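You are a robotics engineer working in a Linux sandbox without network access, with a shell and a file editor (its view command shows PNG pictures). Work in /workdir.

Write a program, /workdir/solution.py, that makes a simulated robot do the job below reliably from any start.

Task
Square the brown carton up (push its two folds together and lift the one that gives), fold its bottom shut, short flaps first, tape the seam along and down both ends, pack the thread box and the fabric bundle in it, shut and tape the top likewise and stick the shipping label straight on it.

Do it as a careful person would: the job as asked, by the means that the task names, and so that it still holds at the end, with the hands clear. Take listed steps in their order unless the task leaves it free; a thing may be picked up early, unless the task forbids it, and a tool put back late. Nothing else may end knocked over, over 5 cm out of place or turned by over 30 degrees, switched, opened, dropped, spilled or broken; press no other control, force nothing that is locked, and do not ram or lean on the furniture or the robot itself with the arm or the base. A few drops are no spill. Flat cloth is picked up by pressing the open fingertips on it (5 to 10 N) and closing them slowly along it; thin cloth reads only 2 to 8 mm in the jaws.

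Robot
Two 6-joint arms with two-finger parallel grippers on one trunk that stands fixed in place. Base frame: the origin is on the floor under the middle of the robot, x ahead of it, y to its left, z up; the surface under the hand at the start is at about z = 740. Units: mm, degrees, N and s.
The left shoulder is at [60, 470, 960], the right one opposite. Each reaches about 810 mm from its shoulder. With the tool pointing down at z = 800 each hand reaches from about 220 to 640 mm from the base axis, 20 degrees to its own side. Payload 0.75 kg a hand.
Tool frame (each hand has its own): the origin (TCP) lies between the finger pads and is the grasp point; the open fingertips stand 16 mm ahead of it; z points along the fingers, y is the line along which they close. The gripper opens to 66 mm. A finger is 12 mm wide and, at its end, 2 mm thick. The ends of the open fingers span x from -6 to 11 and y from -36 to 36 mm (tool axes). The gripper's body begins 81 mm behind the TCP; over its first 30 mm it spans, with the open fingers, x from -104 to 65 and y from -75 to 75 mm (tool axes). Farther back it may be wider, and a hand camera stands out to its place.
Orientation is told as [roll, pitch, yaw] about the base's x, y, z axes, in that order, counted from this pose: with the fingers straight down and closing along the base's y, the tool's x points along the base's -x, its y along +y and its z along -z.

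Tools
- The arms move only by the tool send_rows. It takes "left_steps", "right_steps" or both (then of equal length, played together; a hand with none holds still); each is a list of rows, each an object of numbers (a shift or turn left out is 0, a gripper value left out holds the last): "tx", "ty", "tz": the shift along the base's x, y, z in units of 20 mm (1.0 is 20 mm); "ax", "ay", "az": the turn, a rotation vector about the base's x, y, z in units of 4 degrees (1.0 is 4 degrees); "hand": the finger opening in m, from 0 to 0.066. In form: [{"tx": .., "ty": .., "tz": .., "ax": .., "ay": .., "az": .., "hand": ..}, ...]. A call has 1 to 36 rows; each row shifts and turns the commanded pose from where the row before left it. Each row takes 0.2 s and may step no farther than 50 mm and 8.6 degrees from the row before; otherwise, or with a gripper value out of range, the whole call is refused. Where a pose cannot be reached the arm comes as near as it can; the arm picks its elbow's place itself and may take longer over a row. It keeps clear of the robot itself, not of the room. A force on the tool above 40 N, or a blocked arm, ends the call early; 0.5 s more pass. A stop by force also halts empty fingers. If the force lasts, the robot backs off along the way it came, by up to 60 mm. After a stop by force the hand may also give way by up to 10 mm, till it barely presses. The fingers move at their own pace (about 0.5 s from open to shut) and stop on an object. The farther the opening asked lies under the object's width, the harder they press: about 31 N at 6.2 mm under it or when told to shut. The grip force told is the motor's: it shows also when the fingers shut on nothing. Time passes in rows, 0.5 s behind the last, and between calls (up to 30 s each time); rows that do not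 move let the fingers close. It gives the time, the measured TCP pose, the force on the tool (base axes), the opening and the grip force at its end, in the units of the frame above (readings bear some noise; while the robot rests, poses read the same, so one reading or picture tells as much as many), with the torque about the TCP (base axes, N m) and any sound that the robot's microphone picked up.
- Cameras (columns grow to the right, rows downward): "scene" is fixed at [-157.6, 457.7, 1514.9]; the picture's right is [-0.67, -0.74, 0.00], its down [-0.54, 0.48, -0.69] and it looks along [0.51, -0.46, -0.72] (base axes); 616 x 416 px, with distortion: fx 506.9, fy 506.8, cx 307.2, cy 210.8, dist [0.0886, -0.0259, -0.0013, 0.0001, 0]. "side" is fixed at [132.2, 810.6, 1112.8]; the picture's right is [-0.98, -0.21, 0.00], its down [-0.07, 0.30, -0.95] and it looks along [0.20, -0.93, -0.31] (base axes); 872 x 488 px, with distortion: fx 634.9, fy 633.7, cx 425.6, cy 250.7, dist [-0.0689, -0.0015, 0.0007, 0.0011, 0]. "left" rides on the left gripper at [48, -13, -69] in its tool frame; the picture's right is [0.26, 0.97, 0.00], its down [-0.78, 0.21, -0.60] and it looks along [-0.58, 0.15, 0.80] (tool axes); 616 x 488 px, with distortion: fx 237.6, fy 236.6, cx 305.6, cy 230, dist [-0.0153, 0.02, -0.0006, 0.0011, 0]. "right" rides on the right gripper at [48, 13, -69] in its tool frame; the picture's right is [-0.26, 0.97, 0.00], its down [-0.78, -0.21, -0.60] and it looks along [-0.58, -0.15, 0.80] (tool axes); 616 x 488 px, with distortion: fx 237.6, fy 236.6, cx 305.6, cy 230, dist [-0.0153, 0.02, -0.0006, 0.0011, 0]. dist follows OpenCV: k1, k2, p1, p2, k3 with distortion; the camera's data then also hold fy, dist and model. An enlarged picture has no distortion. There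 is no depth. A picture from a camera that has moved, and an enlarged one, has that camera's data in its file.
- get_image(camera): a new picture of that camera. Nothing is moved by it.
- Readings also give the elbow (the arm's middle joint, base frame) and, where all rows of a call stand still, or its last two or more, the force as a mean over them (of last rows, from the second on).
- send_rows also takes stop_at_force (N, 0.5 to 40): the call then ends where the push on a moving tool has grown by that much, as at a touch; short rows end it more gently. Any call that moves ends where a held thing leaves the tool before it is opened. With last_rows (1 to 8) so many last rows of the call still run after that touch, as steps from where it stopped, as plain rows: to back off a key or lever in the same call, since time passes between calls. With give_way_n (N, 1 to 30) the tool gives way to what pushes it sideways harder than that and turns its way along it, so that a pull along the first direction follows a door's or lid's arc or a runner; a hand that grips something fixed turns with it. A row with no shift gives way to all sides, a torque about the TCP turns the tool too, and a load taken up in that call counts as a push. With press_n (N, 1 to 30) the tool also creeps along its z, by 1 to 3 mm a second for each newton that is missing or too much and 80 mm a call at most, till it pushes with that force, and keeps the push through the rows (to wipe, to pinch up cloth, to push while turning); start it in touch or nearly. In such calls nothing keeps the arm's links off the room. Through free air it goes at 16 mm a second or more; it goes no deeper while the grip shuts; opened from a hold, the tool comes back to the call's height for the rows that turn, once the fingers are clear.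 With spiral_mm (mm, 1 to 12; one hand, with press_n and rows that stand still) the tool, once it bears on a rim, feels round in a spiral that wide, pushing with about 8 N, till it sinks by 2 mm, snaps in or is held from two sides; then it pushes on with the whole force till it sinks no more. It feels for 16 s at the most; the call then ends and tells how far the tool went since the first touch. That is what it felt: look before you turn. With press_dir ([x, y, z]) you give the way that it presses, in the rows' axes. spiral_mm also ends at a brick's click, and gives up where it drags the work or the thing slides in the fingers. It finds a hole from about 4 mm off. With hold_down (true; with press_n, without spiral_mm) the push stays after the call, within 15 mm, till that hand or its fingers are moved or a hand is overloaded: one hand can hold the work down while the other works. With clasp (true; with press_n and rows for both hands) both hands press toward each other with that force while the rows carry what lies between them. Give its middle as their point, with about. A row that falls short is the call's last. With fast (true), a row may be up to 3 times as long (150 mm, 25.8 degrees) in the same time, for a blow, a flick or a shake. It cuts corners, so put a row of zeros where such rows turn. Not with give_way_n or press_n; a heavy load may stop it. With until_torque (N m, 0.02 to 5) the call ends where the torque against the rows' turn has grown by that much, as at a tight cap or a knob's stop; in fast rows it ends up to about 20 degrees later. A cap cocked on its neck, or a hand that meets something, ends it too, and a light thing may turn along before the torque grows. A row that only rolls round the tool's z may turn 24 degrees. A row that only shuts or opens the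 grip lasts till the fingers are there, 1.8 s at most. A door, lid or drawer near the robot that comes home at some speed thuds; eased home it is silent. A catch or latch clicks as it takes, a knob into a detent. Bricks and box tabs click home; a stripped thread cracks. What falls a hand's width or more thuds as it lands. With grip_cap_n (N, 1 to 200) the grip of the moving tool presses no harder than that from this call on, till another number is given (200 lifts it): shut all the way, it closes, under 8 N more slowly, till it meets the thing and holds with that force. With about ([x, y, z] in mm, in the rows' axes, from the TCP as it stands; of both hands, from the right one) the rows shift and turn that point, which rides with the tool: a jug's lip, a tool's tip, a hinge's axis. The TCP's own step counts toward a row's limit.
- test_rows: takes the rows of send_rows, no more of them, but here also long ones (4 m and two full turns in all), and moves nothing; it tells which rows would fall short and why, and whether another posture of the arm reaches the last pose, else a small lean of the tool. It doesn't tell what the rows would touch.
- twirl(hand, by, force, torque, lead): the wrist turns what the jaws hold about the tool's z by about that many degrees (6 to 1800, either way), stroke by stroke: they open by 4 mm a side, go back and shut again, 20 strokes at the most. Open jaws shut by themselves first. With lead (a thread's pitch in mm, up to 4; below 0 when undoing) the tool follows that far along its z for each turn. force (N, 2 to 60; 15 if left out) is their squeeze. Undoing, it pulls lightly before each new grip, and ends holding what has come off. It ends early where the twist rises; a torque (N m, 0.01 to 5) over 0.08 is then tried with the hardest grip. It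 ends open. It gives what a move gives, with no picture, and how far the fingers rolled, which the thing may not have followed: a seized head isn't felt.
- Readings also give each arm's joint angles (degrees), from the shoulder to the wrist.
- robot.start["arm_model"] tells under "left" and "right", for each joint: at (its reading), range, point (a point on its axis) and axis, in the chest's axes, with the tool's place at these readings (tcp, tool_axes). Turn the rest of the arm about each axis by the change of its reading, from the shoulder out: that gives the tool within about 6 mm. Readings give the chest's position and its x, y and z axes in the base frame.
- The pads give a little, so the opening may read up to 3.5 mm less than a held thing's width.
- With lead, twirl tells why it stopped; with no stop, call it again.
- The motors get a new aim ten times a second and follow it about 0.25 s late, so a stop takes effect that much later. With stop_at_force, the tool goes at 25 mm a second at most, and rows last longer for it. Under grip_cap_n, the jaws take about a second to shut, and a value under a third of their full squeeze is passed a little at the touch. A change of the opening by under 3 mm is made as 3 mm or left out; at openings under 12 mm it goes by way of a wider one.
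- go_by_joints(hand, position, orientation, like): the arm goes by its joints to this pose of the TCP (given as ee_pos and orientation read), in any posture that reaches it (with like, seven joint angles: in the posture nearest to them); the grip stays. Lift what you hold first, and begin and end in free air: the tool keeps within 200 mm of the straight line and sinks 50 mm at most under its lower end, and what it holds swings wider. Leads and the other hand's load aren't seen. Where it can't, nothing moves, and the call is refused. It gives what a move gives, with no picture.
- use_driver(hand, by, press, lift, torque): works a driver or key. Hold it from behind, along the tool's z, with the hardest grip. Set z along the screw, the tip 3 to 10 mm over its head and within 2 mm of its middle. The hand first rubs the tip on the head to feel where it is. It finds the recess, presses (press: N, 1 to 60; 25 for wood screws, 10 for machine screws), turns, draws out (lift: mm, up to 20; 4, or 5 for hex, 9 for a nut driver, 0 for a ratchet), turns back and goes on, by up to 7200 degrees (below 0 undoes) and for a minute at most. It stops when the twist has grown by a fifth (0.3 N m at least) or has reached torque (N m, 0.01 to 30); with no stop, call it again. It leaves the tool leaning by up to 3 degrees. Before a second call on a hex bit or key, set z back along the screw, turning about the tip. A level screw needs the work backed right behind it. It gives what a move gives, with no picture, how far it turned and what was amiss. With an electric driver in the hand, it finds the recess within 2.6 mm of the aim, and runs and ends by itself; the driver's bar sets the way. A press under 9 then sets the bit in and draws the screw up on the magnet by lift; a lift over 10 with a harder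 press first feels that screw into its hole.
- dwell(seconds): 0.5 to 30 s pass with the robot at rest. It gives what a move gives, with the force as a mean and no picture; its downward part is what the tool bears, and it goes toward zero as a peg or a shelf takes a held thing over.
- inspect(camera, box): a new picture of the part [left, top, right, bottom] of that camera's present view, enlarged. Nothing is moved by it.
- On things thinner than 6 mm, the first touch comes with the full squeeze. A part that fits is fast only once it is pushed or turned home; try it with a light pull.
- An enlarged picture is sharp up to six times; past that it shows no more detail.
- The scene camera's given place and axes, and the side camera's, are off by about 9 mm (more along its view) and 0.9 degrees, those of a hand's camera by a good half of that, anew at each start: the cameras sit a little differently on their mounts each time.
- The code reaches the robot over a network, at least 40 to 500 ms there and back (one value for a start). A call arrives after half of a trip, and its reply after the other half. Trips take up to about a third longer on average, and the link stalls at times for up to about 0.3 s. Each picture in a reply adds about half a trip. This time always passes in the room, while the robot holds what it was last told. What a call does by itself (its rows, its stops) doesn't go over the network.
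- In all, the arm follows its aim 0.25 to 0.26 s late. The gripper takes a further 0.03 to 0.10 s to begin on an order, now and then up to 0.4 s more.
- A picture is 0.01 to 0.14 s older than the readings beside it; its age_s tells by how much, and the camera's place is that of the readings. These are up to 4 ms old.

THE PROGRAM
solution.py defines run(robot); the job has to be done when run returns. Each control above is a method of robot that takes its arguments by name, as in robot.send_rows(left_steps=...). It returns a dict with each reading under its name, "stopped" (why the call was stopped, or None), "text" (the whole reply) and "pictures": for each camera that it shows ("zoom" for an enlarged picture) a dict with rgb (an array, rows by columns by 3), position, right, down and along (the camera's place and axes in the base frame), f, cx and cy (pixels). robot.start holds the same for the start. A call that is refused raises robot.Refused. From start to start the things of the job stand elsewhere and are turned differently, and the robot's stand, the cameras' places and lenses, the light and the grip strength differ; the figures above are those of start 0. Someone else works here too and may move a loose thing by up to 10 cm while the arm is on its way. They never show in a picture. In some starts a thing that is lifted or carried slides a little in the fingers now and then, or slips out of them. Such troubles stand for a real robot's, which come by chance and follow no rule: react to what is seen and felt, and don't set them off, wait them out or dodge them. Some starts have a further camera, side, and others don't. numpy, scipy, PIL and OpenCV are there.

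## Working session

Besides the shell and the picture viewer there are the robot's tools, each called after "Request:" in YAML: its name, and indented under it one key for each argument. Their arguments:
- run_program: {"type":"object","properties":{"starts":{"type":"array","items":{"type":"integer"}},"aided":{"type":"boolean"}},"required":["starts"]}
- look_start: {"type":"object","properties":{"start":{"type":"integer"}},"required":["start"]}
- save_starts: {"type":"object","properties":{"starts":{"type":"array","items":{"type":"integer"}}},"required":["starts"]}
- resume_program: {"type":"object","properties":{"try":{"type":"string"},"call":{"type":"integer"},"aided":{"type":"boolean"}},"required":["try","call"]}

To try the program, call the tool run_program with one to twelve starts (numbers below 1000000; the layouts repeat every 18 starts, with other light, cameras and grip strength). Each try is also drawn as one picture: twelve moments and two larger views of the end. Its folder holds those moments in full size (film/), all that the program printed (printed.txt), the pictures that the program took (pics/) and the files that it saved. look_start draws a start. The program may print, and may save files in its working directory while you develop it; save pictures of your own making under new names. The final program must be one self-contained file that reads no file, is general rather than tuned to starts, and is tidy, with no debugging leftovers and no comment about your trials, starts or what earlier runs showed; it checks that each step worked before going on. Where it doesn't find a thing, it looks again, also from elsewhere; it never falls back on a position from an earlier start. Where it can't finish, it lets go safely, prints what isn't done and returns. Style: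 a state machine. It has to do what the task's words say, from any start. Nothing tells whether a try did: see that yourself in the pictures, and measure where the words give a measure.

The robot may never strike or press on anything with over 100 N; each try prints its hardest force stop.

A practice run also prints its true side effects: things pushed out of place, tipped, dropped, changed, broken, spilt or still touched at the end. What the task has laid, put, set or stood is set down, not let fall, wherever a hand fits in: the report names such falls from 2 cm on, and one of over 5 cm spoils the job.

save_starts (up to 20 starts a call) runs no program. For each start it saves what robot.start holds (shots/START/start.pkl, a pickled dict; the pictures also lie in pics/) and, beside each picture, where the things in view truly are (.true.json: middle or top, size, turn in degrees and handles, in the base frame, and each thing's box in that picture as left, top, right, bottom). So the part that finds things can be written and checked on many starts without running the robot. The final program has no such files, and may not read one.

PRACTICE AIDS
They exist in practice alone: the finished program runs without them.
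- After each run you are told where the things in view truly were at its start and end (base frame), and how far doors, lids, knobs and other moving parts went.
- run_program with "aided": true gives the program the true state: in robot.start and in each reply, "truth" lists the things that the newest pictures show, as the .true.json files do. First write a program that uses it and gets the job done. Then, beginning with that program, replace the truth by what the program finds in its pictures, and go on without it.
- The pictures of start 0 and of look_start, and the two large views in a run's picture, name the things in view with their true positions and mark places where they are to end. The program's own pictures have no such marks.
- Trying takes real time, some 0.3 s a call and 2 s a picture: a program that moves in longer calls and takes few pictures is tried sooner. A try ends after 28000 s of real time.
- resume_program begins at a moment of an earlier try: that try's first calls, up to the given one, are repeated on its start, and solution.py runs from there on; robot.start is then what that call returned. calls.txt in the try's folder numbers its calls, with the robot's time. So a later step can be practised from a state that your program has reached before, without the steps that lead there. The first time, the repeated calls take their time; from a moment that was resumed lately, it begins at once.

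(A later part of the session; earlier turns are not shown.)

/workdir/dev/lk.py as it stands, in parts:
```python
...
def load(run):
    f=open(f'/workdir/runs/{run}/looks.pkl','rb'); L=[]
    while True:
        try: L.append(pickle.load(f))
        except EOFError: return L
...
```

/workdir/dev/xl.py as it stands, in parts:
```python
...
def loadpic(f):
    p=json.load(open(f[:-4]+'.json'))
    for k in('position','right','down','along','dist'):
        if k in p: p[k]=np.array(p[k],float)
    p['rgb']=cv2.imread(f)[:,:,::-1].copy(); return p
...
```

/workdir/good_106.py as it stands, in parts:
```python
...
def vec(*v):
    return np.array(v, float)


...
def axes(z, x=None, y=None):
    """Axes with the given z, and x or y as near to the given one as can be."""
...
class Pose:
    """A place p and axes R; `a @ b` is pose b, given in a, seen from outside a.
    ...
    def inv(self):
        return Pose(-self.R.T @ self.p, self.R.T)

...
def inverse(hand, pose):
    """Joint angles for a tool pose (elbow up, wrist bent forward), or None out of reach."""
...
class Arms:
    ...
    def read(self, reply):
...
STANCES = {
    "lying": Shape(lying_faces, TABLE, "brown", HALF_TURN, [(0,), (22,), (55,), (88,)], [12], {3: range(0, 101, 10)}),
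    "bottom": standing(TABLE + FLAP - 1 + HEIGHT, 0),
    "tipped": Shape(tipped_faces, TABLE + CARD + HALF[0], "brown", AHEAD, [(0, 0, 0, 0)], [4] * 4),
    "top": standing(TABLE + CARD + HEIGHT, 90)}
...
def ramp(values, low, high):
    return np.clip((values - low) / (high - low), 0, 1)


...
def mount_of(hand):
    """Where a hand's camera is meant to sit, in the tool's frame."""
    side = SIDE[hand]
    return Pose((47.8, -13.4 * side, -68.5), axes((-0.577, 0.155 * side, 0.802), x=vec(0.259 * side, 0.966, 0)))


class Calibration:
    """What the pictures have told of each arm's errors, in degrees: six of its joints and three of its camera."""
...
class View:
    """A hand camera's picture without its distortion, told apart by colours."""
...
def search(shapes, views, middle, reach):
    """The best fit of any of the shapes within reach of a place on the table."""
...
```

View /tmp/a.png

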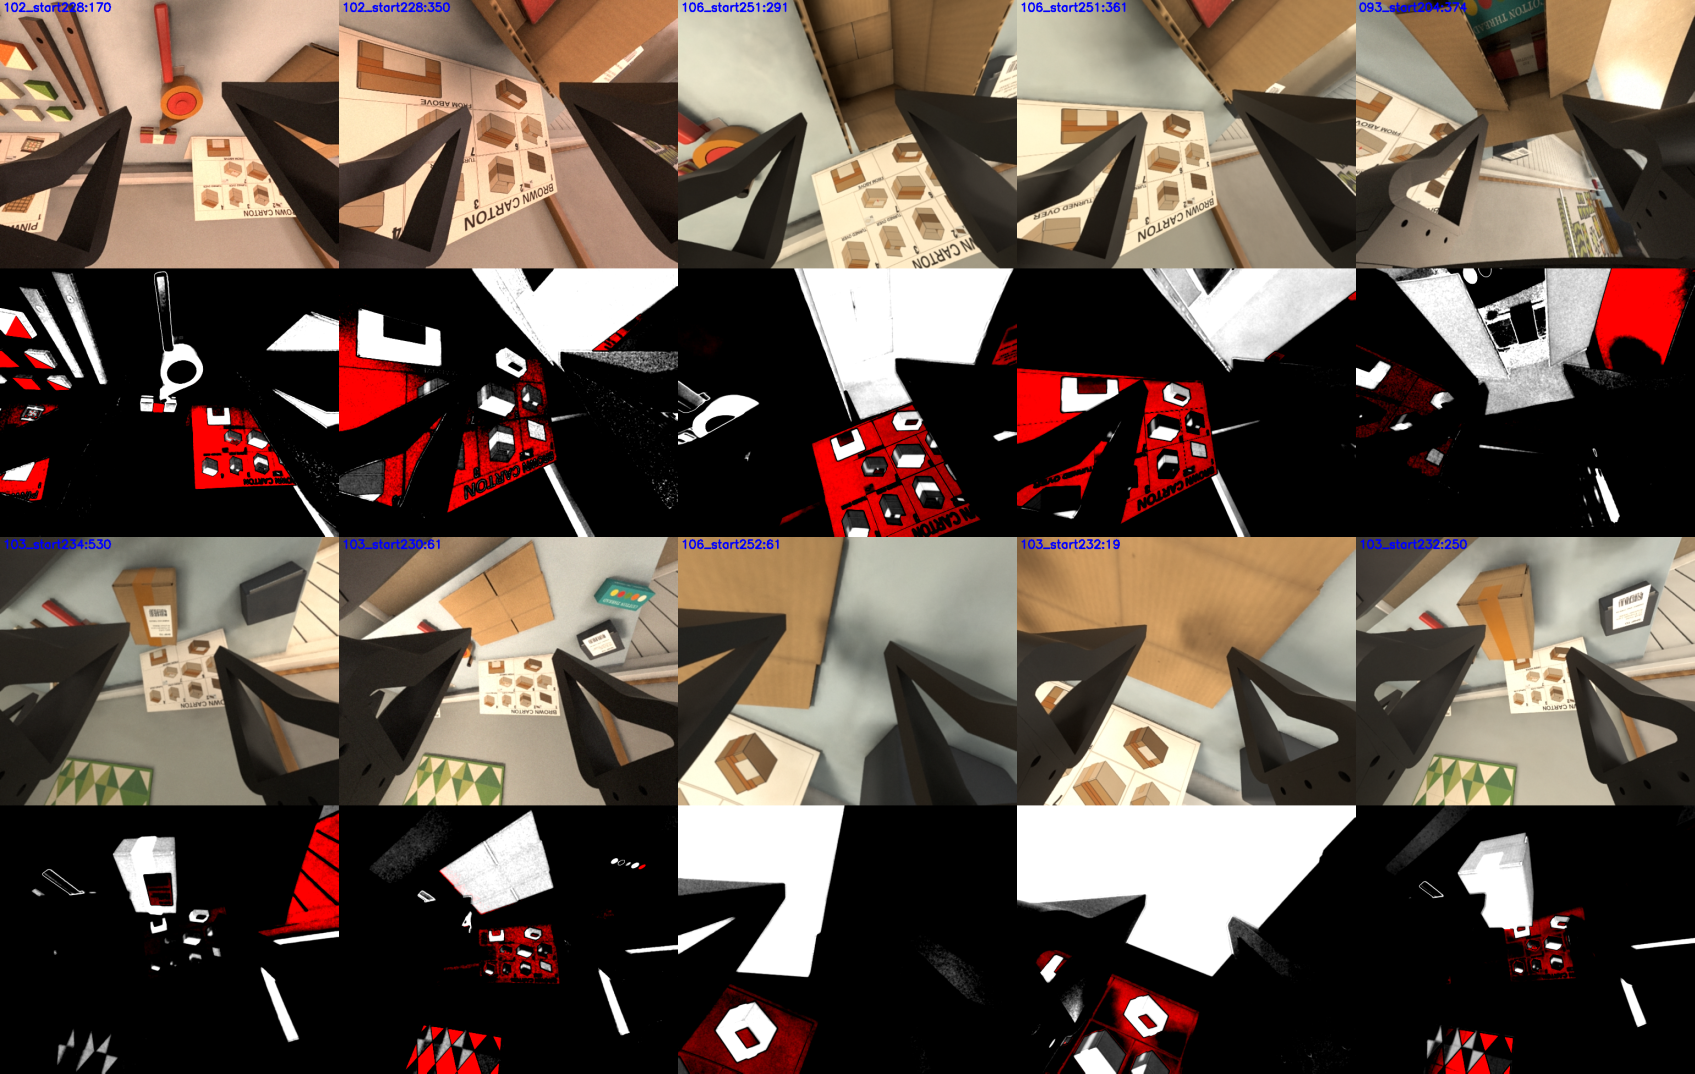

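```bash
cd /workdir && cat src/e_eyes.py | sed -n 1,200p; cat runs/106_start239/printed.txt | head -60
```

```text
# ---------------------------------------------------------------- looking

MIDDLE = vec(410, -15, 830)  # of the space in front of the robot
CARTON_VANTAGES = ((138, 55, 430), (160, 62, 430), (110, 50, 410), (150, 42, 420))  # azimuth, elevation, distance
SIDE_VANTAGES = (((410, 330), 175, 470), ((580, 340), 170, 430), ((330, 300), 150, 400),
                 ((500, 200), 140, 420), ((520, 450), 195, 420))


def search(shapes, views, middle, reach):
    """The best fit of any of the shapes within reach of a place on the table."""
    fits = []
    for shape in shapes:
        for usual in shape.usual:
            faces, count = shape.faces(np.r_[0, 0, 0, usual]), max(8 // len(shape.usual), 3)
            places = candidates(faces, views, shape.cue, middle[:2] - reach, middle[:2] + reach, shape.yaws, count)
            fits += [Fit(shape, np.r_[place, usual], views) for place in places]
    return max((fit.refined() for fit in sorted(fits, key=lambda fit: -fit.merit)[:3]), key=lambda fit: fit.merit)


def single_out(shape, view, middle, reach):
    """A good fit of the shape, or None. A patch of its cue that fits badly is something else, and is passed over."""
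    for _ in range(4):
        fit, like = search([shape], [view], middle, reach), view.colours[shape.cue]
        if fit.found > 0.62:
            return fit
        patches = cv2.connectedComponents((like > 0.2).astype(np.uint8))[1]
        covered = patches[view.paint(fit.cameras[0].inv()(shape.faces(fit.values))) * patches > 0]
        if not len(covered):
            break
        like[patches == np.bincount(covered).argmax()] = 0
    return None


def shows_tape(fit, index, spots):
    """Which spots of a standing carton are redder, for their brightness, than the board beside them in a fit's view."""
    across = vec(-10, 0, 10, -56, -46, 46, 56)[:, None, None] * EY
    view, seen_from = fit.views[index], fit.cameras[index].inv() @ fit.shape.pose(fit.values)
    tint = sample(view.shades, view.project(seen_from(spots + across))) @ (1 / 3, 0, 1)
    return np.median(tint[:3], axis=0) - np.median(tint[3:], axis=0) > 0.06


class Eyes:
    """Finds things with the hands' cameras, and learns the arms' errors from each find."""

    def __init__(self, robot, arms):
        self.robot, self.arms, self.calibration = robot, arms, Calibration()
        self.seen = {}  # the newest fit of each thing

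    def view(self, hand):
        picture = self.robot.get_image(camera=hand)["pictures"][hand]
        opening, seats = self.arms.opening[hand], self.calibration.seats[hand]
        if opening > WIDE - 2 and len(seats) < 5:
            view = View(picture, hand, opening, self.arms.joints[hand], self.calibration)
            fingers = Held(lambda _: finger_faces(opening), "black", np.zeros(0))
            fits = [Fit(fingers, np.zeros(0), [view.seen_from(mount_of(hand).shifted(shift), (6, 0.01))])
                    for shift in np.vstack([np.zeros(3), 7 * np.eye(3), -7 * np.eye(3)])]
            best = max(fits, key=lambda fit: fit.merit)
            if best.found > 0.6:
                seats.append(best.cameras[0].p)
        return View(picture, hand, opening, self.arms.joints[hand], self.calibration)

    def views_from(self, hands, target, azimuth, elevation, distance):
        self.arms.travel({h: vantage(target, SIDE[h] * azimuth, elevation, distance) for h in hands},
                         dict.fromkeys(hands, WIDE))
        return [self.view(h) for h in hands]

    def pose(self, name):
        return self.seen[name].shape.pose(self.seen[name].values)

    def accept(self, name, fit):
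        """Keeps a fit and what it has shown of the arms."""
        errors = slice(len(fit.values), len(fit.values) + 18)
        self.calibration.learn(fit.change[errors], fit.covariance[errors, errors])
        for hand in HANDS:
            self.arms.correct(hand, self.calibration.of(hand)[:6])
        self.seen[name] = fit
        if name == "carton":
            place = flat_pose(*fit.values[:3])
            corners = place.inv()(fit.shape.faces(fit.values)).reshape(-1, 3)
            middle = (corners.min(axis=0) + corners.max(axis=0)) * (0.5, 0.5, 0)
            self.arms.obstacle = place @ Pose(middle), corners.max(axis=0) - middle + 2
        return self.pose(name)

    def carton(self, stances, possible, hands):
        """Finds the carton in one of the stances, or else in any possible one, and tells in which."""
        place = self.pose("carton").p if "carton" in self.seen else MIDDLE
        self.arms.obstacle = flat_pose(*place[:2], 0), vec(190, 215, max(TALLEST[stance] for stance in stances))
        for attempt, angles in enumerate(CARTON_VANTAGES):
            views = self.views_from(hands, MIDDLE, *angles)
            known = "carton" in self.seen and not attempt
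            fit = search([STANCES[s] for s in (stances if attempt < 2 else possible)], views, place, 140 if known else 230)
            if fit.found > 0.72 - 0.04 * attempt and fit.in_sight() > 0.5:
                self.accept("carton", fit)
                return next(stance for stance, shape in STANCES.items() if shape is fit.shape)
        raise Trouble("the carton is not to be seen")

    def thing(self, name, hand, closely=True):
        """Finds a thing on a hand's side of the table."""
        shape = THINGS[name]
        places = [(vec(x, SIDE[hand] * y, shape.height), azimuth, distance) for (x, y), azimuth, distance in SIDE_VANTAGES]
        if name in self.seen:
            places.insert(0, (self.pose(name).p, None, 330))
        for _ in range(12):
            if not places:
                break
            target, azimuth, distance = places.pop(0)
            near = azimuth is None
            if near:
                azimuth = 180 + SIDE[hand] * heading(target - shoulder(hand))
                target = target - rz(SIDE[hand] * (azimuth - 180)) @ (30, 0, 0)
            if ease(hand, vantage(target, SIDE[hand] * azimuth, 60, distance)) <= 0:
                continue
            fit = single_out(shape, self.views_from([hand], target, azimuth, 60, distance)[0], target, 170 if near else 320)
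            if fit:
                place = shape.pose(fit.values).p
                central = np.linalg.norm(place - target) < 60
                if fit.in_sight() > 0.7:
                    self.accept(name, fit)
                    if near or central or not closely:
                        return self.pose(name)
                    closely = False
                if not (near and central):
                    places.insert(0, (place, None, 330))
        raise Trouble("the %s is not to be seen" % name)

    def label_fallen(self):
        """Looks at the label from two sides. Tells whether it has come off its feeder and leans on that."""
        target = self.pose("label").p * (1, 1, 0) + (-30, 0, TABLE + 50)
        views = [self.views_from(["left"], target, azimuth, 50, 300)[0] for azimuth in (145, 205)]
        fit = search([THINGS["label"], FALLEN_LABEL], views, target, 150)
        if fit.shape is FALLEN_LABEL and fit.found > 0.55:
            self.accept("label", fit)
            return True
        return False

    def again(self, name, hands):
        """Looks at a thing from where the hands are. Gives its pose, or None if it is not seen near where it was."""
        last, views = self.seen[name], [self.view(h) for h in hands]
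        fit = max((Fit(last.shape, last.values, views, reaches, trust=2.5)
                   for reaches in ((12, 8, 5, 4, 3), (34, 24, 16, 10, 6, 4, 3))),
                  key=lambda fit: fit.merit)
        return self.accept(name, fit) if fit.found > 0.55 else None

    def shows_inside(self, name):
        """Whether a thing's colour is seen through the mouth of the carton as it was last found."""
        fit, pixels = self.seen["carton"], 0
        mouth = self.pose("carton")(box_faces((*-HALF, 0), (*HALF, 0))[4:])
        for view, camera in zip(fit.views, fit.cameras):
            pixels += np.sum(view.paint(camera.inv()(mouth)) * (view.colours[THINGS[name].colour] > 0.6))
        return pixels > 200

    def seam_taped(self):
        """Which share of the seam shows tape on the carton as it was last found."""
        fit, seam = self.seen["carton"], [(x, 0, CARD) for x in range(-95, 96, 10)]
        return np.any([shows_tape(fit, index, seam) for index in range(len(fit.views))], axis=0).mean()

    def ends_taped(self):
        """Whether tape runs down both ends. The left camera has seen the near one; the right goes to see the far."""
        near, box = self.seen["carton"], self.pose("carton")
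        target = box((HALF[0] - 20, 0, -30))
        azimuth = next((a for a in (50, 60, 70) if ease("right", vantage(target, box.yaw - a, 40, 260)) > 15), 80)
        far = Fit(near.shape, near.values, self.views_from(["right"], target, azimuth - box.yaw, 40, 260))
        return all(shows_tape(fit, 0, [(end * (HALF[0] + CARD), 0, -depth) for depth in depths]).mean() > 0.5
                   for fit, end, depths in ((near, -1, (24, 30, 36)), (far, 1, (16, 22, 28))))

    def stuck_label(self):
        """The label's pose on the carton as it was last found, or None if it is not seen on it."""
        fit, box = self.seen["carton"], self.pose("carton")
        views = [view.seen_from(camera) for view, camera in zip(fit.views, fit.cameras)]
        label = max((Fit(STUCK_LABEL, np.r_[box((x, y, 0))[:2], box.yaw], views) for x in (-25, 0, 25) for y in (0, 30)),
                    key=lambda fit: fit.merit)
        pose = STUCK_LABEL.pose(label.values)
        return pose if label.found > 0.6 and (np.abs(box.inv()(pose.p))[:2] < HALF).all() else None

    def gun_hold(self):
        """The right tool's pose in the frame of the tape gun that it holds."""
        view = self.view("right")
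        view = view.seen_from(view.mount)
        held = Held(lambda v: gun_hold(v[0], (v[1], -18, v[2])).inv()(gun_faces()), "red", vec(2.5, 10, 2.5))
        best = max((Fit(held, vec(GUN_PITCH, along, 0), [view]) for along in (-66, -54)), key=lambda fit: fit.merit)
        if best.found < 0.5:
            raise Trouble("the tape gun does not sit in the hand as it should")
        return gun_hold(best.values[0], (best.values[1], -18, best.values[2]))

    def gun_error(self, box, gun):
        """By how much, in the shut carton's axes, the left camera sees the gun's roller off its supposed place."""
        view, faces = self.view("left"), box(carton_faces(90, [90] * 4))
        shut = Held(lambda _: faces, "brown", np.zeros(0))
        carton = max((Fit(shut, np.zeros(0), [view.seen_from(view.camera, (12, 3))], reaches)
                      for reaches in ((22, 16, 12, 8, 5, 4, 3), (45, 34, 24, 16, 10, 6, 4, 3))), key=lambda fit: fit.merit)
        if carton.found < 0.45:
            return None
        view, warmth = view.seen_from(carton.cameras[0], (0.1, 0.05)), view.shades[..., 1]
        board = np.median(warmth[view.paint(view.camera.inv()(faces)) * view.colours["brown"] > 0.6])
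        view.colours, view.hidden = {"orange": ramp(warmth - board, 0.15, 0.4)}, {"orange": view.hidden["white"]}
        web = Held(lambda v: gun.turned(box.R @ v[3:], gun(ROLLER)).shifted(box.R @ v[:3])(web_faces()),
                   "orange", vec(12, 15, 6, 3, 1, 3))
        roller = max((Fit(web, vec(x, y, 0, 0, 0, 0), [view], (24, 16, 10, 6, 4, 3)) for x in (-8, 8) for y in (-15, 0, 15)),
                     key=lambda fit: fit.merit)
        return roller.values[:3] if roller.found > 0.55 else None
pack: the fabric bundle is no longer where it was
Done.
```

```bash
cd /workdir && ls runs/106_start266/pics | wc -l && python3 - <<'EOF'
import glob,numpy as np,cv2
def px(r,n,pts):
    f=glob.glob('/workdir/runs/%s/pics/%03d_*.png'%(r,n))[0]
    rgb=cv2.GaussianBlur(cv2.imread(f)[:,:,::-1].astype(np.float32),(0,0),1.5)
    for x,y in pts:
        c=rgb[int(y),int(x)]; R,G,B=np.log(c+8); print(r,n,c.round(),'idx %.3f'%(1.5*G-B-0.5*R),'R-B %.3f R-G %.3f G-B %.3f'%(R-B,R-G,G-B))
s=1/0.55
px('102_start228',170,[(200*s,145*s),(205*s,205*s),(215*s,215*s)])
px('102_start228',350,[(10*s,120*s),(60*s,125*s),(130*s,220*s)])
px('106_start251',291,[(150*s,195*s),(170*s,250*s)])
px('106_start251',361,[(10*s,125*s),(50*s,175*s)])
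px('093_start204',374,[(270*s,30*s),(280*s,50*s),(300*s,20*s)])
EOF
ls runs/106_start266/pics | tr '\n' ' '
```

```text
298
102_start228 170 [254. 236. 194.] idx 0.158 R-B 0.260 R-G 0.068 G-B 0.192
102_start228 170 [217. 160. 112.] idx 0.195 R-B 0.631 R-G 0.290 G-B 0.341
102_start228 170 [254. 247. 202.] idx 0.183 R-B 0.223 R-G 0.027 G-B 0.197
102_start228 350 [254. 231. 189.] idx 0.147 R-B 0.285 R-G 0.092 G-B 0.193
102_start228 350 [254. 230. 189.] idx 0.144 R-B 0.287 R-G 0.095 G-B 0.191
102_start228 350 [132. 103.  82.] idx 0.088 R-B 0.440 R-G 0.235 G-B 0.205
106_start251 291 [254. 244. 207.] idx 0.140 R-B 0.199 R-G 0.039 G-B 0.160
106_start251 291 [190. 156. 115.] idx 0.197 R-B 0.476 R-G 0.186 G-B 0.290
106_start251 361 [255. 248. 212.] idx 0.141 R-B 0.177 R-G 0.024 G-B 0.153
106_start251 361 [38. 33. 26.] idx 0.111 R-B 0.281 R-G 0.113 G-B 0.168
093_start204 374 [253. 228. 186.] idx 0.148 R-B 0.300 R-G 0.101 G-B 0.199
093_start204 374 [254. 221. 173.] idx 0.168 R-B 0.371 R-G 0.135 G-B 0.236
093_start204 374 [249. 211. 161.] idx 0.181 R-B 0.422 R-G 0.160 G-B 0.261
```

```bash
cd /workdir && grep -n "STANCES" -A9 src/c_things.py | head -60; sed -n 1,215p src/g_shut.py; grep -n "def find_carton" -A32 src/*.py | cut -d- -f3- 
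```

```text
121:STANCES = {
122-    "lying": Shape(lying_faces, TABLE, "brown", HALF_TURN, [(0,), (22,), (55,), (88,)], [12], {3: range(0, 101, 10)}),
123-    "bottom": standing(TABLE + FLAP - 1 + HEIGHT, 0),
124-    "tipped": Shape(tipped_faces, TABLE + CARD + HALF[0], "brown", AHEAD, [(0, 0, 0, 0)], [4] * 4),
125-    "top": standing(TABLE + CARD + HEIGHT, 90)}
126-TALLEST = {"lying": 160, "bottom": 256, "tipped": 220, "top": 184}
127-THINGS = {
128-    "thread box": Shape(lambda: box_faces((-62.5, -26, 0), (62.5, 26, 44)), TABLE, "teal"),
129-    "fabric bundle": Shape(lambda: np.vstack([box_faces((x, -27, 31), (x + 46, 27, 38)) for x in (-65, 19)]), TABLE, "rose"),
130-    "tape gun": Shape(gun_faces, TABLE + 29, "red", FULL_TURN),
# ---------------------------------------------------------------- shutting an end

def work_place(height):
    """Where the standing carton is in easy reach of both hands and of the tape gun."""
    return flat_pose(*((396, -50) if height > TABLE + HEIGHT + FLAP / 2 else (418, -42)), -23, height)


def astray(box, distance, angle):
    """Whether the carton stands farther than that from the work place."""
    return max(box.gap(work_place(box.p[2])) / vec(distance, angle)) > 1


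def needs_placing(job):
    """Whether steps keep failing while the carton is not quite on the work place."""
    return job.setbacks > 1 and astray(job.box, 14, 5)


def next_when_standing(job):
    """The state that follows for a standing carton, by how far its upper end is shut."""
    long, short = [job.flaps[h] for h in HANDS], [job.flaps["near"], job.flaps["far"]]
    if job.gun_home:
        return fetch_gun
    along = job.eyes.seam_taped() if job.end in job.strip_sounded_right else 0
    if job.end not in job.sealed and along > 0.9 and job.strip_sounded_right[job.end] and job.eyes.ends_taped():
        job.sealed.add(job.end)
    if job.end in job.sealed:
        return next_when_sealed(job) if job.end == "top" else shift_carton if needs_placing(job) else turn_over
    if along > 0.25 or min(long) > 38:
        return hold_shut if in_gun_reach(job.box) and not needs_placing(job) else shift_carton
    if max(long) > 22:
        return fold_long_flaps
    if job.end not in job.splayed or max(long) > -4 or astray(job.box, 40, 13) or needs_placing(job):
        return place_carton
    if job.end == "top" and still_to_pack(job):
        return pack
    return fold_long_flaps if min(short) > 62 else fold_short_flaps


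def long_flap_pinch(hand, angle):
    """A hand's hold on the upper edge of the long flap on its side."""
    x, tilt = {"left": (-35, 35), "right": (20, 0)}[hand]
    upright = Pose((x, SIDE[hand] * (HALF[1] + CARD / 2), 57), axes((sin(tilt), 0, -cos(tilt)), x=-EX))
    return flap(hand, angle) @ flap(hand, 0).inv() @ upright


def place_carton(job):
    """Carries the open carton to the work place by its long flaps and bends them out of the way."""
    arms, job.setbacks = job.arms, 0
    splay = {"left": -10, "right": -14}
    holds = {h: long_flap_pinch(h, min(splay[h], job.flaps[h])) for h in HANDS}

    def astride(hand):
        return job.box @ Pose(long_flap_pinch(hand, job.flaps[hand]).p, holds[hand].R)

    box = job.approach("carton", lambda: {h: astride(h).shifted(65 * EZ) for h in HANDS})
    job.must(arms.move({h: [astride(h), box @ holds[h]] for h in HANDS}, step=10), "met something at the long flaps")
    arms.grip(dict.fromkeys(HANDS, 0), rows=5)
    job.note("pinched")
    job.must(min(arms.opening.values()) > 1, "missed a long flap")
    goal = work_place(box.p[2])
    way = [box.toward(goal, s).shifted(12 * EZ) for s in np.linspace(0, 1, 8)] + [goal.shifted(-3 * EZ)]
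    job.must(arms.move({h: [p @ holds[h] for p in way] for h in HANDS}, step=14, spin=4), "could not carry the carton")
    job.note("carried")

    def bent(share):
        return {h: goal.shifted(-5 * EZ) @ long_flap_pinch(h, splay[h] + share * out)
                for h, out in (("left", -40), ("right", -56))}

    job.must(arms.move({h: [bent(s)[h] for s in np.linspace(0, 1, 11)] for h in HANDS}), "could not bend the flaps out")
    job.robot.dwell(seconds=1.5)
    job.note("bent")
    arms.move({h: [bent(s)[h] for s in (0.8, 0.6, 0.4, 0.3)] for h in HANDS})
    arms.grip(dict.fromkeys(HANDS, 50))
    arms.shift({h: -50 * arms.at[h].R[:, 2] + 20 * EZ for h in HANDS})
    job.splayed.add(job.end)
    return look_at_carton


def short_flap_push(hand, angle):
    """Shut fingers on the outer face of a short flap: the left hand's on the near one, the right's on the far."""
    back = np.interp(angle, (105, 135), (0.34, 0.12))
    name, across, lean, roll = {"left": ("near", 5, (back, 0.09), 30), "right": ("far", 30, (-0.1, 0.53), -115)}[hand]
    spot = flap(name, angle)((0, CARD, 60)) + across * EY
    return tool(spot, axes((*lean, -1), x=rz(roll) @ EX), (2, 0, TIP))


def fold_short_flaps(job):
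    """Bends both short flaps well past level, so that they stay nearly shut by themselves."""
    arms = job.arms
    first = {"left": job.flaps["near"] - 25, "right": job.flaps["far"] - 25}
    deepest = 138 if job.end == "bottom" else 124
    outside = {h: short_flap_push(h, first[h]) for h in HANDS}
    box = job.approach("carton", lambda: {h: job.box @ outside[h].shifted((0, 40 * SIDE[h], 55)) for h in HANDS},
                       dict.fromkeys(HANDS, 0))
    job.must(arms.move({h: box @ outside[h] for h in HANDS}, step=14), "met something beside the short flaps")
    arms.move({h: [box @ short_flap_push(h, a) for a in np.linspace(first[h], deepest, 16)] for h in HANDS}, step=11)
    job.robot.dwell(seconds=3)
    job.note("deep")
    arms.move({h: [box @ short_flap_push(h, a) for a in (120, 100, 80, 60)] for h in HANDS}, step=14)
    arms.shift({h: -80 * arms.aim[h].R[:, 2] for h in HANDS})
    return look_at_carton


def right_flap_push(angle, x=55.0):
    """The right hand's shut fingers on the outer face of the right flap."""
    return tool(flap("right", angle)((-x, CARD, 52)), leaning(-EY, 22, -EY))


def astride_seam(angle=90.0):
    """The open left hand with one fingertip on the left flap; once that is shut, the other is on the right one."""
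    return tool(flap("left", angle)((-18, CARD, 60 - angle / 8)), leaning(-EX, 58, EX), (-4, -WIDE / 2, TIP))


def fold_long_flaps(job):
    """The right hand holds the short flaps down until the left flap covers them; then the right flap follows."""
    arms = job.arms
    tilt, covered = (80, 75) if job.end == "bottom" else (61, 63)
    uncovered = job.flaps["left"] < 22

    def between(height, aside=0.0):
        return job.box @ tool((0, 13 - aside, height), leaning(-EY, 22, -EY))

    def edge(angle, back=0.0):
        return job.box @ flap("left", angle) @ Pose((-88 - back, CARD / 2, 52), axes((sin(tilt), 0, -cos(tilt)), x=EZ))

    def outside(height):
        return job.box @ right_flap_push(job.flaps["right"], -25).shifted((0, -50, height))

    box = job.approach("carton", lambda: {"right": between(105, 25) if uncovered else outside(60),
                                          "left": edge(job.flaps["left"], 70).shifted(70 * EZ)})
    first, angles = job.flaps["left"], job.flaps
    job.must(arms.move({"right": between(40) if uncovered else arms.aim["right"], "left": edge(first, 50)}, step=15),
             "met something over the flaps")
    arms.settle(HANDS)
    job.note("above")
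    job.must(arms.move({"right": between(-24) if uncovered else arms.aim["right"], "left": edge(first)}, step=7),
             "could not press the short flaps down")
    arms.grip({"left": 0})
    job.note("down")
    job.must(arms.opening["left"] > 1, "missed the left flap")
    job.must(arms.move({"left": [edge(a).shifted(-5 * EZ) for a in np.linspace(first, 55, 12)]}, step=6),
             "the left flap jams")
    job.note("B55")
    if uncovered:
        arms.grip({"right": 14}, rows=2)
        job.must(arms.move({"right": [between(20, 20), between(115, 45)]}), "the right hand is caught")
    arms.move({"left": [edge(a).shifted(-6 * EZ) for a in (60, covered)], "right": [outside(75), outside(60)]},
              step=15, grips={"right": 0})
    job.note("B75")
    job.must(arms.move({"right": outside(0)}, step=15), "met something beside the right flap")
    way = [box @ right_flap_push(a, np.interp(a, (55, 85), (-25, 55))).shifted(-2 * EZ)
           for a in np.linspace(angles["right"], 85, 14)]
    job.must(arms.move({"right": way + [(box @ right_flap_push(90)).pushing(-8 * EZ)]}, step=12), "the right flap jams")
    job.note("A90")
    arms.grip({"left": 20})
    arms.move({"left": edge(covered, 48).shifted(14 * EZ)}, step=10)
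    job.note("left out")
    above = box @ astride_seam(15).shifted(25 * EZ)
    arms.move({"left": [above.shifted(box.R @ (-80, 0, 5)), above]}, step=15, grips={"left": WIDE})
    arms.settle(["left"])
    job.must(arms.move({"left": [box @ astride_seam(a) for a in range(15, 91, 15)]}, step=8), "the left flap jams")
    return hand_over


def hold_shut(job):
    """Puts both hands back on long flaps that have stayed nearly shut."""
    arms = job.arms
    holds = {"left": astride_seam(), "right": right_flap_push(90)}
    box = job.approach("carton", lambda: {h: (job.box @ holds[h]).shifted(75 * EZ) for h in HANDS}, {"right": 0})
    job.must(arms.move({"left": box @ holds["left"], "right": (box @ holds["right"]).pushing(-8 * EZ)}, step=10),
             "could not press the flaps down")
    return hand_over


def carry_carton(job, goal):
    """Takes two opposite corners of the shut carton between the open fingers, and carries it to the goal."""
    arms = job.arms

    def astride(hand, box, gap=0.0, push=0.0):
        side = SIDE[hand]
        corner, outward = side * vec(-HALF[0] - CARD, HALF[1] + CARD, 0), side * unit((-1, 1, 0))
        hold = tool(corner + (gap - WIDE / 2) * outward - 35 * EZ, leaning(side * EY, 20, outward))
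        return (box @ hold).pushing(-push * box.R @ unit(corner))

    box = job.approach("carton", lambda: {h: astride(h, job.box, 25).shifted(85 * EZ) for h in HANDS})
    job.must(arms.move({h: [astride(h, box, 20), astride(h, box), astride(h, box, push=8)] for h in HANDS}, step=10),
             "could not take the carton")
    way = [box.toward(goal, s).shifted(12 * EZ) for s in np.linspace(0, 1, 9)] + [goal.shifted(-3 * EZ)]
    job.must(arms.move({h: [astride(h, pose, push=8) for pose in way] for h in HANDS}, step=10, spin=3),
             "could not carry the carton")
    job.note("slid")
    arms.move({h: [astride(h, goal), astride(h, goal, 25), astride(h, goal, 25).shifted(70 * EZ)] for h in HANDS}, step=12)


def shift_carton(job):
    """Brings the shut carton back to the work place."""
    job.setbacks = 0
    carry_carton(job, work_place(job.box.p[2]))
    return look_at_carton


def hand_over(job):
    """Leaves the left hand holding both long flaps shut, and frees the right one."""
    arms, box = job.arms, job.box
    job.must(arms.move({"left": (box @ astride_seam()).pushing(-19 * EZ)}), "could not hold the carton")
    arms.move({"right": box @ right_flap_push(90).shifted((0, -40, 70))})
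    job.note("held")
    job.find_carton(["right"])
    off = job.box.inv()(arms.tip("left")) - astride_seam()((0, 0, TIP))
    job.must((np.abs(off) < (28, 20, 14)).all(), "the left hand is not astride the shut seam")
    job.must(job.flaps["right"] > 30, "the right flap stands open")
    job.must(in_gun_reach(job.box), "the carton is out of the tape gun's reach")
    return take_gun
src/z_run.py:66:    def find_carton(self, hands=HANDS):
        """Looks for the carton with these hands' cameras, and tells its stance."""
        possible = ("bottom", "tipped", "top") if "bottom" in self.sealed else ("lying", "bottom")
        self.stances = (self.eyes.carton(self.stances, possible, hands),)
        return self.stances[0]

    def undone(self):
        steps = {"the bottom is not shut and taped": "bottom" in self.sealed,
                 **{"the %s is not packed" % name: name in self.packed for name in GOODS},
                 "the top is not shut and taped": "top" in self.sealed,
                 "the tape gun is not back in its place": not self.gun_home,
                 "the label is not stuck on": self.label and self.wiped,
                 "the label is not straight": not self.label or abs(wrap(self.label.yaw - self.box.yaw, 180)) < 10}
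        return [step for step, done in steps.items() if not done]

    def approach(self, name, places, grips=None):
        """Takes the open hands to their places() near a thing, and looks at it again from there. Gives its pose.

        A thing that can't be seen from there is looked for anew, and trusted if that finds it where it was.
        """
        for _ in range(3):
            before, hands = self.eyes.pose(name), list(places())
            self.arms.travel(places(), dict.fromkeys(hands, WIDE))
            if not self.eyes.again(name, hands):
                lost, self.lost = self.lost, before
                self.must(lost and lost.gap(before)[0] < 12, "the %s is no longer where it was" % name)
            if max(before.gap(self.eyes.pose(name)) / vec(18, 6)) < 1:
                self.must(self.arms.move(places(), rows=3, grips=grips), "met something near the " + name)
                self.arms.settle(hands)
                self.note("approached")
                return self.eyes.pose(name)
        raise Trouble("the %s does not keep still" % name)
```

```bash
cd /workdir && cat > dev/sun2.py <<'EOF'
"""sun2.py run:stance:n,m ...: carton fits for several weights of bleached pixels"""
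import sys,glob,os,json,time
os.environ['OMP_NUM_THREADS']='1'; os.environ['OPENBLAS_NUM_THREADS']='1'
sys.path.insert(0,'/workdir/dev'); from xl import loadpic
exec(open('/workdir/good_106.py').read()); cv2.setNumThreads(1); np.set_printoptions(suppress=True,linewidth=200)
from multiprocessing import Pool
WS=eval(os.environ.get('WS','(0,0.5)'))
def mk(f,w):
    hand=f[:-4].split('_')[-1]; p=loadpic(f); read=Pose(p['position'],axes(p['along'],x=vec(*p['right'])))@mount_of(hand).inv()
    v=View(p,hand,66,inverse(hand,read),Calibration())
    red,green,blue=np.moveaxis(np.log(cv2.GaussianBlur(v.rgb.astype(np.float32),(0,0),0.7)+8),2,0)
    bl=ramp(red,5.47,5.53)*ramp(1.5*green-blue-0.5*red,0.09,0.14)*ramp(v.shades[...,2],0.85,0.65)
    v.colours['brown']=np.maximum(v.colours['brown'],w*bl).astype(np.float32); return v
def one(spec):
    r,st,ns=spec.split(':'); out=spec
    for w in WS:
        vs=[mk(glob.glob('/workdir/runs/%s/pics/%03d_*.png'%(r,int(n)))[0],w) for n in ns.split(',')]
        fit=search([STANCES[s] for s in st.split('+')],vs,vec(405,-45,900),140 if st!='lying' else 200)
        out+='  | %s %s %.2f %d'%(w,fit.values.round().astype(int),fit.found,fit.merit)
    print(out,flush=True)
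if __name__=='__main__':
    Pool(2).map(one,sys.argv[1:],1)
EOF
python3 - <<'EOF'
import glob,json,os,re
for r in ('106_start266','102_start228','106_start251'):
    print(r)
    s=[]
    for f in sorted(glob.glob('/workdir/runs/%s/pics/*.json'%r)):
        n=int(os.path.basename(f)[:3]); 
        if n==0 or (r.endswith('266') and n>230): continue
        p=json.load(open(f))['position']; s.append('%d%s(%d,%d,%d)'%(n,os.path.basename(f)[4],*p))
    print(' '.join(s))
EOF
```

```text
106_start266
4l(218,142,1182) 5r(217,-171,1183) 9l(176,340,1219) 11r(174,-344,1175) 14l(311,101,855) 15r(367,-142,855) 23l(221,143,1177) 24r(217,-178,1183) 28l(387,218,831) 29r(409,-327,838) 53l(218,140,1179) 54r(215,-177,1183) 58l(357,143,848) 59r(365,-240,892) 81l(218,141,1176) 82r(215,-176,1183) 85l(174,81,875) 86r(184,-208,881) 97l(220,142,1179) 98r(216,-176,1182) 101l(461,113,1063) 102r(304,19,1109) 115l(220,144,1180) 116r(217,-175,1181) 122l(223,51,1209) 123r(216,-95,1231) 127l(309,231,1142) 128r(307,-263,1142) 131l(304,74,1110) 132r(465,-168,1073) 142l(219,142,1180) 143r(216,-177,1181) 150l(227,62,1224) 151r(217,-96,1228) 155l(310,230,1142) 156r(306,-263,1144) 158r(349,-126,1083) 159l(246,151,1088) 180r(216,-176,1181) 182r(279,-394,1054) 185r(469,-370,911) 191r(467,-374,1075) 197r(386,-144,1188) 211l(219,141,1180) 213r(216,-175,1179) 219l(227,67,1230) 220r(218,-91,1221) 224l(309,231,1141) 225r(307,-262,1143) 227l(333,-29,1082) 228r(396,-160,1055)
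102_start228
2l(219,141,1181) 3r(219,-169,1179) 7l(175,335,1222) 11r(174,-337,1176) 15l(355,67,858) 16r(361,-176,858) 26l(219,140,1182) 27r(219,-170,1181) 31l(372,214,836) 32r(363,-332,834) 56l(219,140,1180) 57r(218,-170,1182) 60l(342,142,856) 61r(332,-234,900) 88l(220,141,1181) 89r(217,-170,1182) 92l(155,82,876) 93r(145,-220,876) 102l(221,141,1183) 103r(217,-169,1182) 109l(435,116,1069) 110r(278,27,1110) 126l(220,144,1183) 127r(218,-168,1182) 129l(307,80,1107) 130r(472,-160,1080) 141l(220,143,1182) 142r(218,-168,1181) 146r(350,-118,1084) 147l(250,168,1078) 168r(218,-168,1181) 170r(193,-410,1054) 173r(368,-399,912) 179r(369,-398,1076) 184r(389,-143,1182) 188l(347,-8,1001) 191l(347,-8,1001) 211l(348,-7,1001) 213l(348,-7,1001) 226r(175,-52,1149) 253l(220,144,1185) 254r(216,-169,1183) 257r(526,-273,1054) 260l(354,154,883) 261r(237,-201,881) 269l(220,144,1182) 270r(216,-168,1183) 273l(247,100,856) 274r(223,-130,856) 283l(221,144,1182) 284r(220,-168,1182) 286l(300,55,997) 287r(373,-105,1037) 299l(221,144,1182) 300r(220,-169,1182) 302l(173,336,1146) 304l(317,360,908) 313r(218,-167,1181) 320l(221,142,1180) 321r(219,-166,1182) 325r(174,-336,1146) 327r(386,-418,1025) 330r(573,-472,898) 336l(219,144,1183) 346l(222,142,1181) 347r(218,-168,1181) 349l(331,86,1038) 350r(485,-153,1010) 361l(221,144,1185) 362r(218,-167,1181) 365r(372,-113,1007) 366l(302,174,1023) 385r(220,-167,1178) 389r(181,-416,1055) 392r(372,-404,909) 398r(369,-400,1074) 402r(425,-134,1110) 405l(375,1,928) 408l(375,1,928) 430l(376,1,928) 432l(376,1,928) 445r(222,-42,1078) 468l(221,143,1179) 469r(220,-168,1182) 471r(566,-269,982) 474l(296,350,1100) 476l(316,333,907) 485r(220,-167,1182) 498l(223,144,1181) 499r(218,-165,1182) 510l(223,145,1182) 511r(219,-166,1182)
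106_start251
3l(216,140,1182) 4r(216,-169,1182) 7l(171,336,1220) 9r(176,-344,1173) 13l(394,53,857) 14r(392,-192,854) 23l(214,134,1181) 24r(219,-171,1179) 28l(413,208,833) 29r(413,-329,830) 53l(216,132,1176) 54r(219,-172,1180) 58l(382,135,855) 59r(378,-239,891) 85l(216,132,1180) 86r(222,-176,1177) 91l(187,69,872) 92r(195,-222,878) 102l(216,133,1180) 103r(224,-174,1179) 108l(453,103,1066) 109r(303,28,1104) 125l(215,135,1179) 126r(221,-172,1177) 131l(297,65,1111) 132r(472,-167,1071) 144l(214,133,1179) 145r(221,-173,1179) 147r(354,-131,1079) 148l(245,150,1073) 174r(221,-174,1181) 178r(295,-406,1053) 183r(473,-395,909) 190r(471,-401,1075) 194r(394,-146,1193) 196l(333,-31,1002) 198l(333,-31,1002) 218l(333,-30,1002) 220l(333,-30,1002) 233r(189,-56,1156) 258l(213,132,1179) 259r(223,-173,1177) 261r(530,-288,1048) 264l(352,133,878) 265r(223,-203,877) 271l(213,131,1181) 272r(223,-174,1180) 275l(238,89,852) 276r(228,-125,858) 285l(212,131,1181) 286r(222,-174,1179) 290l(289,36,996) 291r(372,-118,1027) 303l(213,131,1182) 304r(223,-175,1180) 308l(174,330,1146) 310l(178,378,1026) 313l(288,291,903) 320r(223,-174,1178) 329l(214,129,1181) 330r(222,-174,1178) 333r(178,-345,1145) 336r(370,-476,1024) 340r(501,-481,893) 347l(213,130,1180) 356l(213,131,1182) 357r(222,-175,1180) 360l(323,69,1036) 361r(484,-159,998) 370l(213,132,1181) 371r(223,-174,1180) 375r(376,-121,1004) 376l(292,157,1019) 396r(225,-175,1177) 399r(279,-408,1052) 401r(470,-393,910) 408r(470,-395,1075) 413r(425,-135,1107) 416l(353,-20,928) 434l(354,-19,928) 437l(354,-19,928) 448r(219,-40,1080) 470l(213,129,1179) 471r(223,-173,1178) 475r(559,-272,975) 477l(394,327,1095) 481l(407,325,901) 489r(224,-171,1177) 502l(215,130,1181) 503r(221,-173,1177) 512l(215,129,1182) 513r(224,-174,1177)
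```

```bash
cd /workdir && time WS='(0,0.5,0.65)' timeout 300 python3 dev/sun2.py 106_start266:bottom:97,98 106_start266:bottom:115,116 106_start266:bottom:142,143 106_start266:bottom:180 106_start266:bottom:211,213 102_start228:bottom:168 102_start228:top:385 102_start228:top:346,347 102_start228:top:361,362 102_start228:lying:2,3 102_start228:bottom:102,103 102_start228:tipped:269,270 106_start251:top:356,357 106_start251:top:396 106_start251:bottom:174 106_start251:top:502,503
```

```text
multiprocessing.pool.RemoteTraceback: 
"""
Traceback (most recent call last):
  File "/workdir/dev/sun2.py", line 17, in one
    vs=[mk(glob.glob('/workdir/runs/%s/pics/%03d_*.png'%(r,int(n)))[0],w) for n in ns.split(',')]
        ~~^^^^^^^^^^^^^^^^^^^^^^^^^^^^^^^^^^^^^^^^^^^^^^^^^^^^^^^^^^^^^^^
  File "/workdir/dev/sun2.py", line 11, in mk
    red,green,blue=np.moveaxis(np.log(cv2.GaussianBlur(v.rgb.astype(np.float32),(0,0),0.7)+8),2,0)
                                                       ^^^^^
AttributeError: 'View' object has no attribute 'rgb'
"""

The above exception was the direct cause of the following exception:

Traceback (most recent call last):
  File "/workdir/dev/sun2.py", line 22, in <module>
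    Pool(2).map(one,sys.argv[1:],1)
    ~~~~~~~~~~~^^^^^^^^^^^^^^^^^^^^
AttributeError: 'View' object has no attribute 'rgb'

real	0m1.617s
user	0m1.856s
sys	0m0.424s
```

```bash
cd /workdir && python3 - <<'EOF'
s=open('dev/sun2.py').read()
s=s.replace("exec(open('/workdir/good_106.py').read())","exec(open('/workdir/good_106.py').read().replace('        self.size = vec(rgb.shape[1], rgb.shape[0])','        self.size = vec(rgb.shape[1], rgb.shape[0]); self.rgb=rgb'))")
open('dev/sun2.py','w').write(s)
EOF
time WS='(0,0.5,0.65)' timeout 300 python3 dev/sun2.py 106_start266:bottom:97,98 106_start266:bottom:115,116 106_start266:bottom:142,143 106_start266:bottom:180 106_start266:bottom:211,213 102_start228:bottom:168 102_start228:top:385 102_start228:top:346,347 102_start228:top:361,362 102_start228:lying:2,3 102_start228:bottom:102,103 102_start228:tipped:269,270 106_start251:top:356,357 106_start251:top:396 106_start251:bottom:174 106_start251:top:502,503
```

```text
106_start266:bottom:115,116  | 0 [399 -49 -24  93 -22 -35 -26   0] 0.54 174  | 0.5 [397 -52 -25  84 -21 -34 -10  -7] 0.93 537  | 0.65 [397 -51 -25  84 -21 -33 -10  -6] 0.94 609
106_start266:bottom:97,98  | 0 [399 -12 -90  85   0  -1  47  -8] 0.81 504  | 0.5 [388 -14 -89  87   0   3  -5  -4] 0.88 571  | 0.65 [387 -16 -89  86   0   4  -5  -4] 0.88 574
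106_start266:bottom:180  | 0 [373 -60 -19  88  90  91  86  25] 0.78 202  | 0.5 [374 -60 -19  88  90  91  86  24] 0.79 212  | 0.65 [376 -63 -18  88  89 -36  86  92] 0.81 218
106_start266:bottom:142,143  | 0 [ 461  -68 -113   95   70  -40  -16    7] 0.47 123  | 0.5 [392 -63 -24  90 -23 -29  75  75] 0.85 367  | 0.65 [392 -64 -24  90 -23 -29  74  73] 0.89 465
102_start228:bottom:168  | 0 [387 -58 -20  90  91  89  90  90] 0.83 231  | 0.5 [386 -59 -20  91  43  89  40  88] 0.83 230  | 0.65 [387 -60 -20  90  92  89  40  90] 0.85 243
106_start266:bottom:211,213  | 0 [385 -56 -21  86  54  89  88  85] 0.69 141  | 0.5 [384 -57 -21  87  54  90  89  86] 0.85 348  | 0.65 [391 -59 -19  88  43 -26  88  87] 0.86 436
102_start228:top:385  | 0 [415 -44 -19  89  38  87  36  90] 0.87 176  | 0.5 [415 -44 -19  89  38  87  36  90] 0.87 176  | 0.65 [415 -44 -19  89  38  87  36  90] 0.87 176
102_start228:top:346,347  | 0 [418 -40 -25  88 -23 -33   0  -2] 0.90 392  | 0.5 [418 -40 -25  88 -23 -33   0  -2] 0.91 393  | 0.65 [418 -40 -25  88 -23 -33   0  -2] 0.90 393
102_start228:top:361,362  | 0 [417 -42 -26  88 -23 -33  67  70] 0.95 458  | 0.5 [417 -43 -26  88 -23 -33  68  71] 0.95 460  | 0.65 [417 -43 -26  88 -23 -33  68  71] 0.95 461
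102_start228:lying:2,3  | 0 [414  14   0   2] 0.98 742  | 0.5 [414  14   0   2] 0.98 742  | 0.65 [414  14   0   2] 0.98 742
102_start228:tipped:269,270  | 0 [465 -30  -7   0   1   0   0] 0.89 409  | 0.5 [465 -30  -7   0   1   0   0] 0.89 409  | 0.65 [465 -30  -7   0   1   0   0] 0.89 409
102_start228:bottom:102,103  | 0 [358  -7 -93  89   0   2  -5  -4] 0.97 563  | 0.5 [358  -7 -93  89   0   2  -5  -4] 0.97 564  | 0.65 [358  -6 -93  89   0   2  -5  -4] 0.97 563
106_start251:top:396  | 0 [431 -52 -17  89  90  86  38  -1] 0.95 162  | 0.5 [431 -52 -17  89  90  86  38  -1] 0.95 162  | 0.65 [431 -52 -17  89  90  86  38  -1] 0.95 162
106_start251:top:356,357  | 0 [418 -45 -23  88 -23 -32   1  -2] 0.93 363  | 0.5 [418 -45 -23  88 -23 -32   1  -2] 0.93 367  | 0.65 [418 -45 -23  88 -23 -32   1  -2] 0.93 369
106_start251:bottom:174  | 0 [404 -72 -20  93  87  92  43  90] 0.88 217  | 0.5 [404 -72 -20  93  87  92  43  90] 0.88 219  | 0.65 [404 -72 -20  93  87  92  43  90] 0.88 219
106_start251:top:502,503  | 0 [423 -49 -22  88  90  84  85  92] 0.98 288  | 0.5 [423 -49 -22  88  90  84  85  92] 0.98 291  | 0.65 [423 -49 -22  88  90  84  85  92] 0.98 292
real	1m25.667s
user	2m40.263s
sys	0m0.542s
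```

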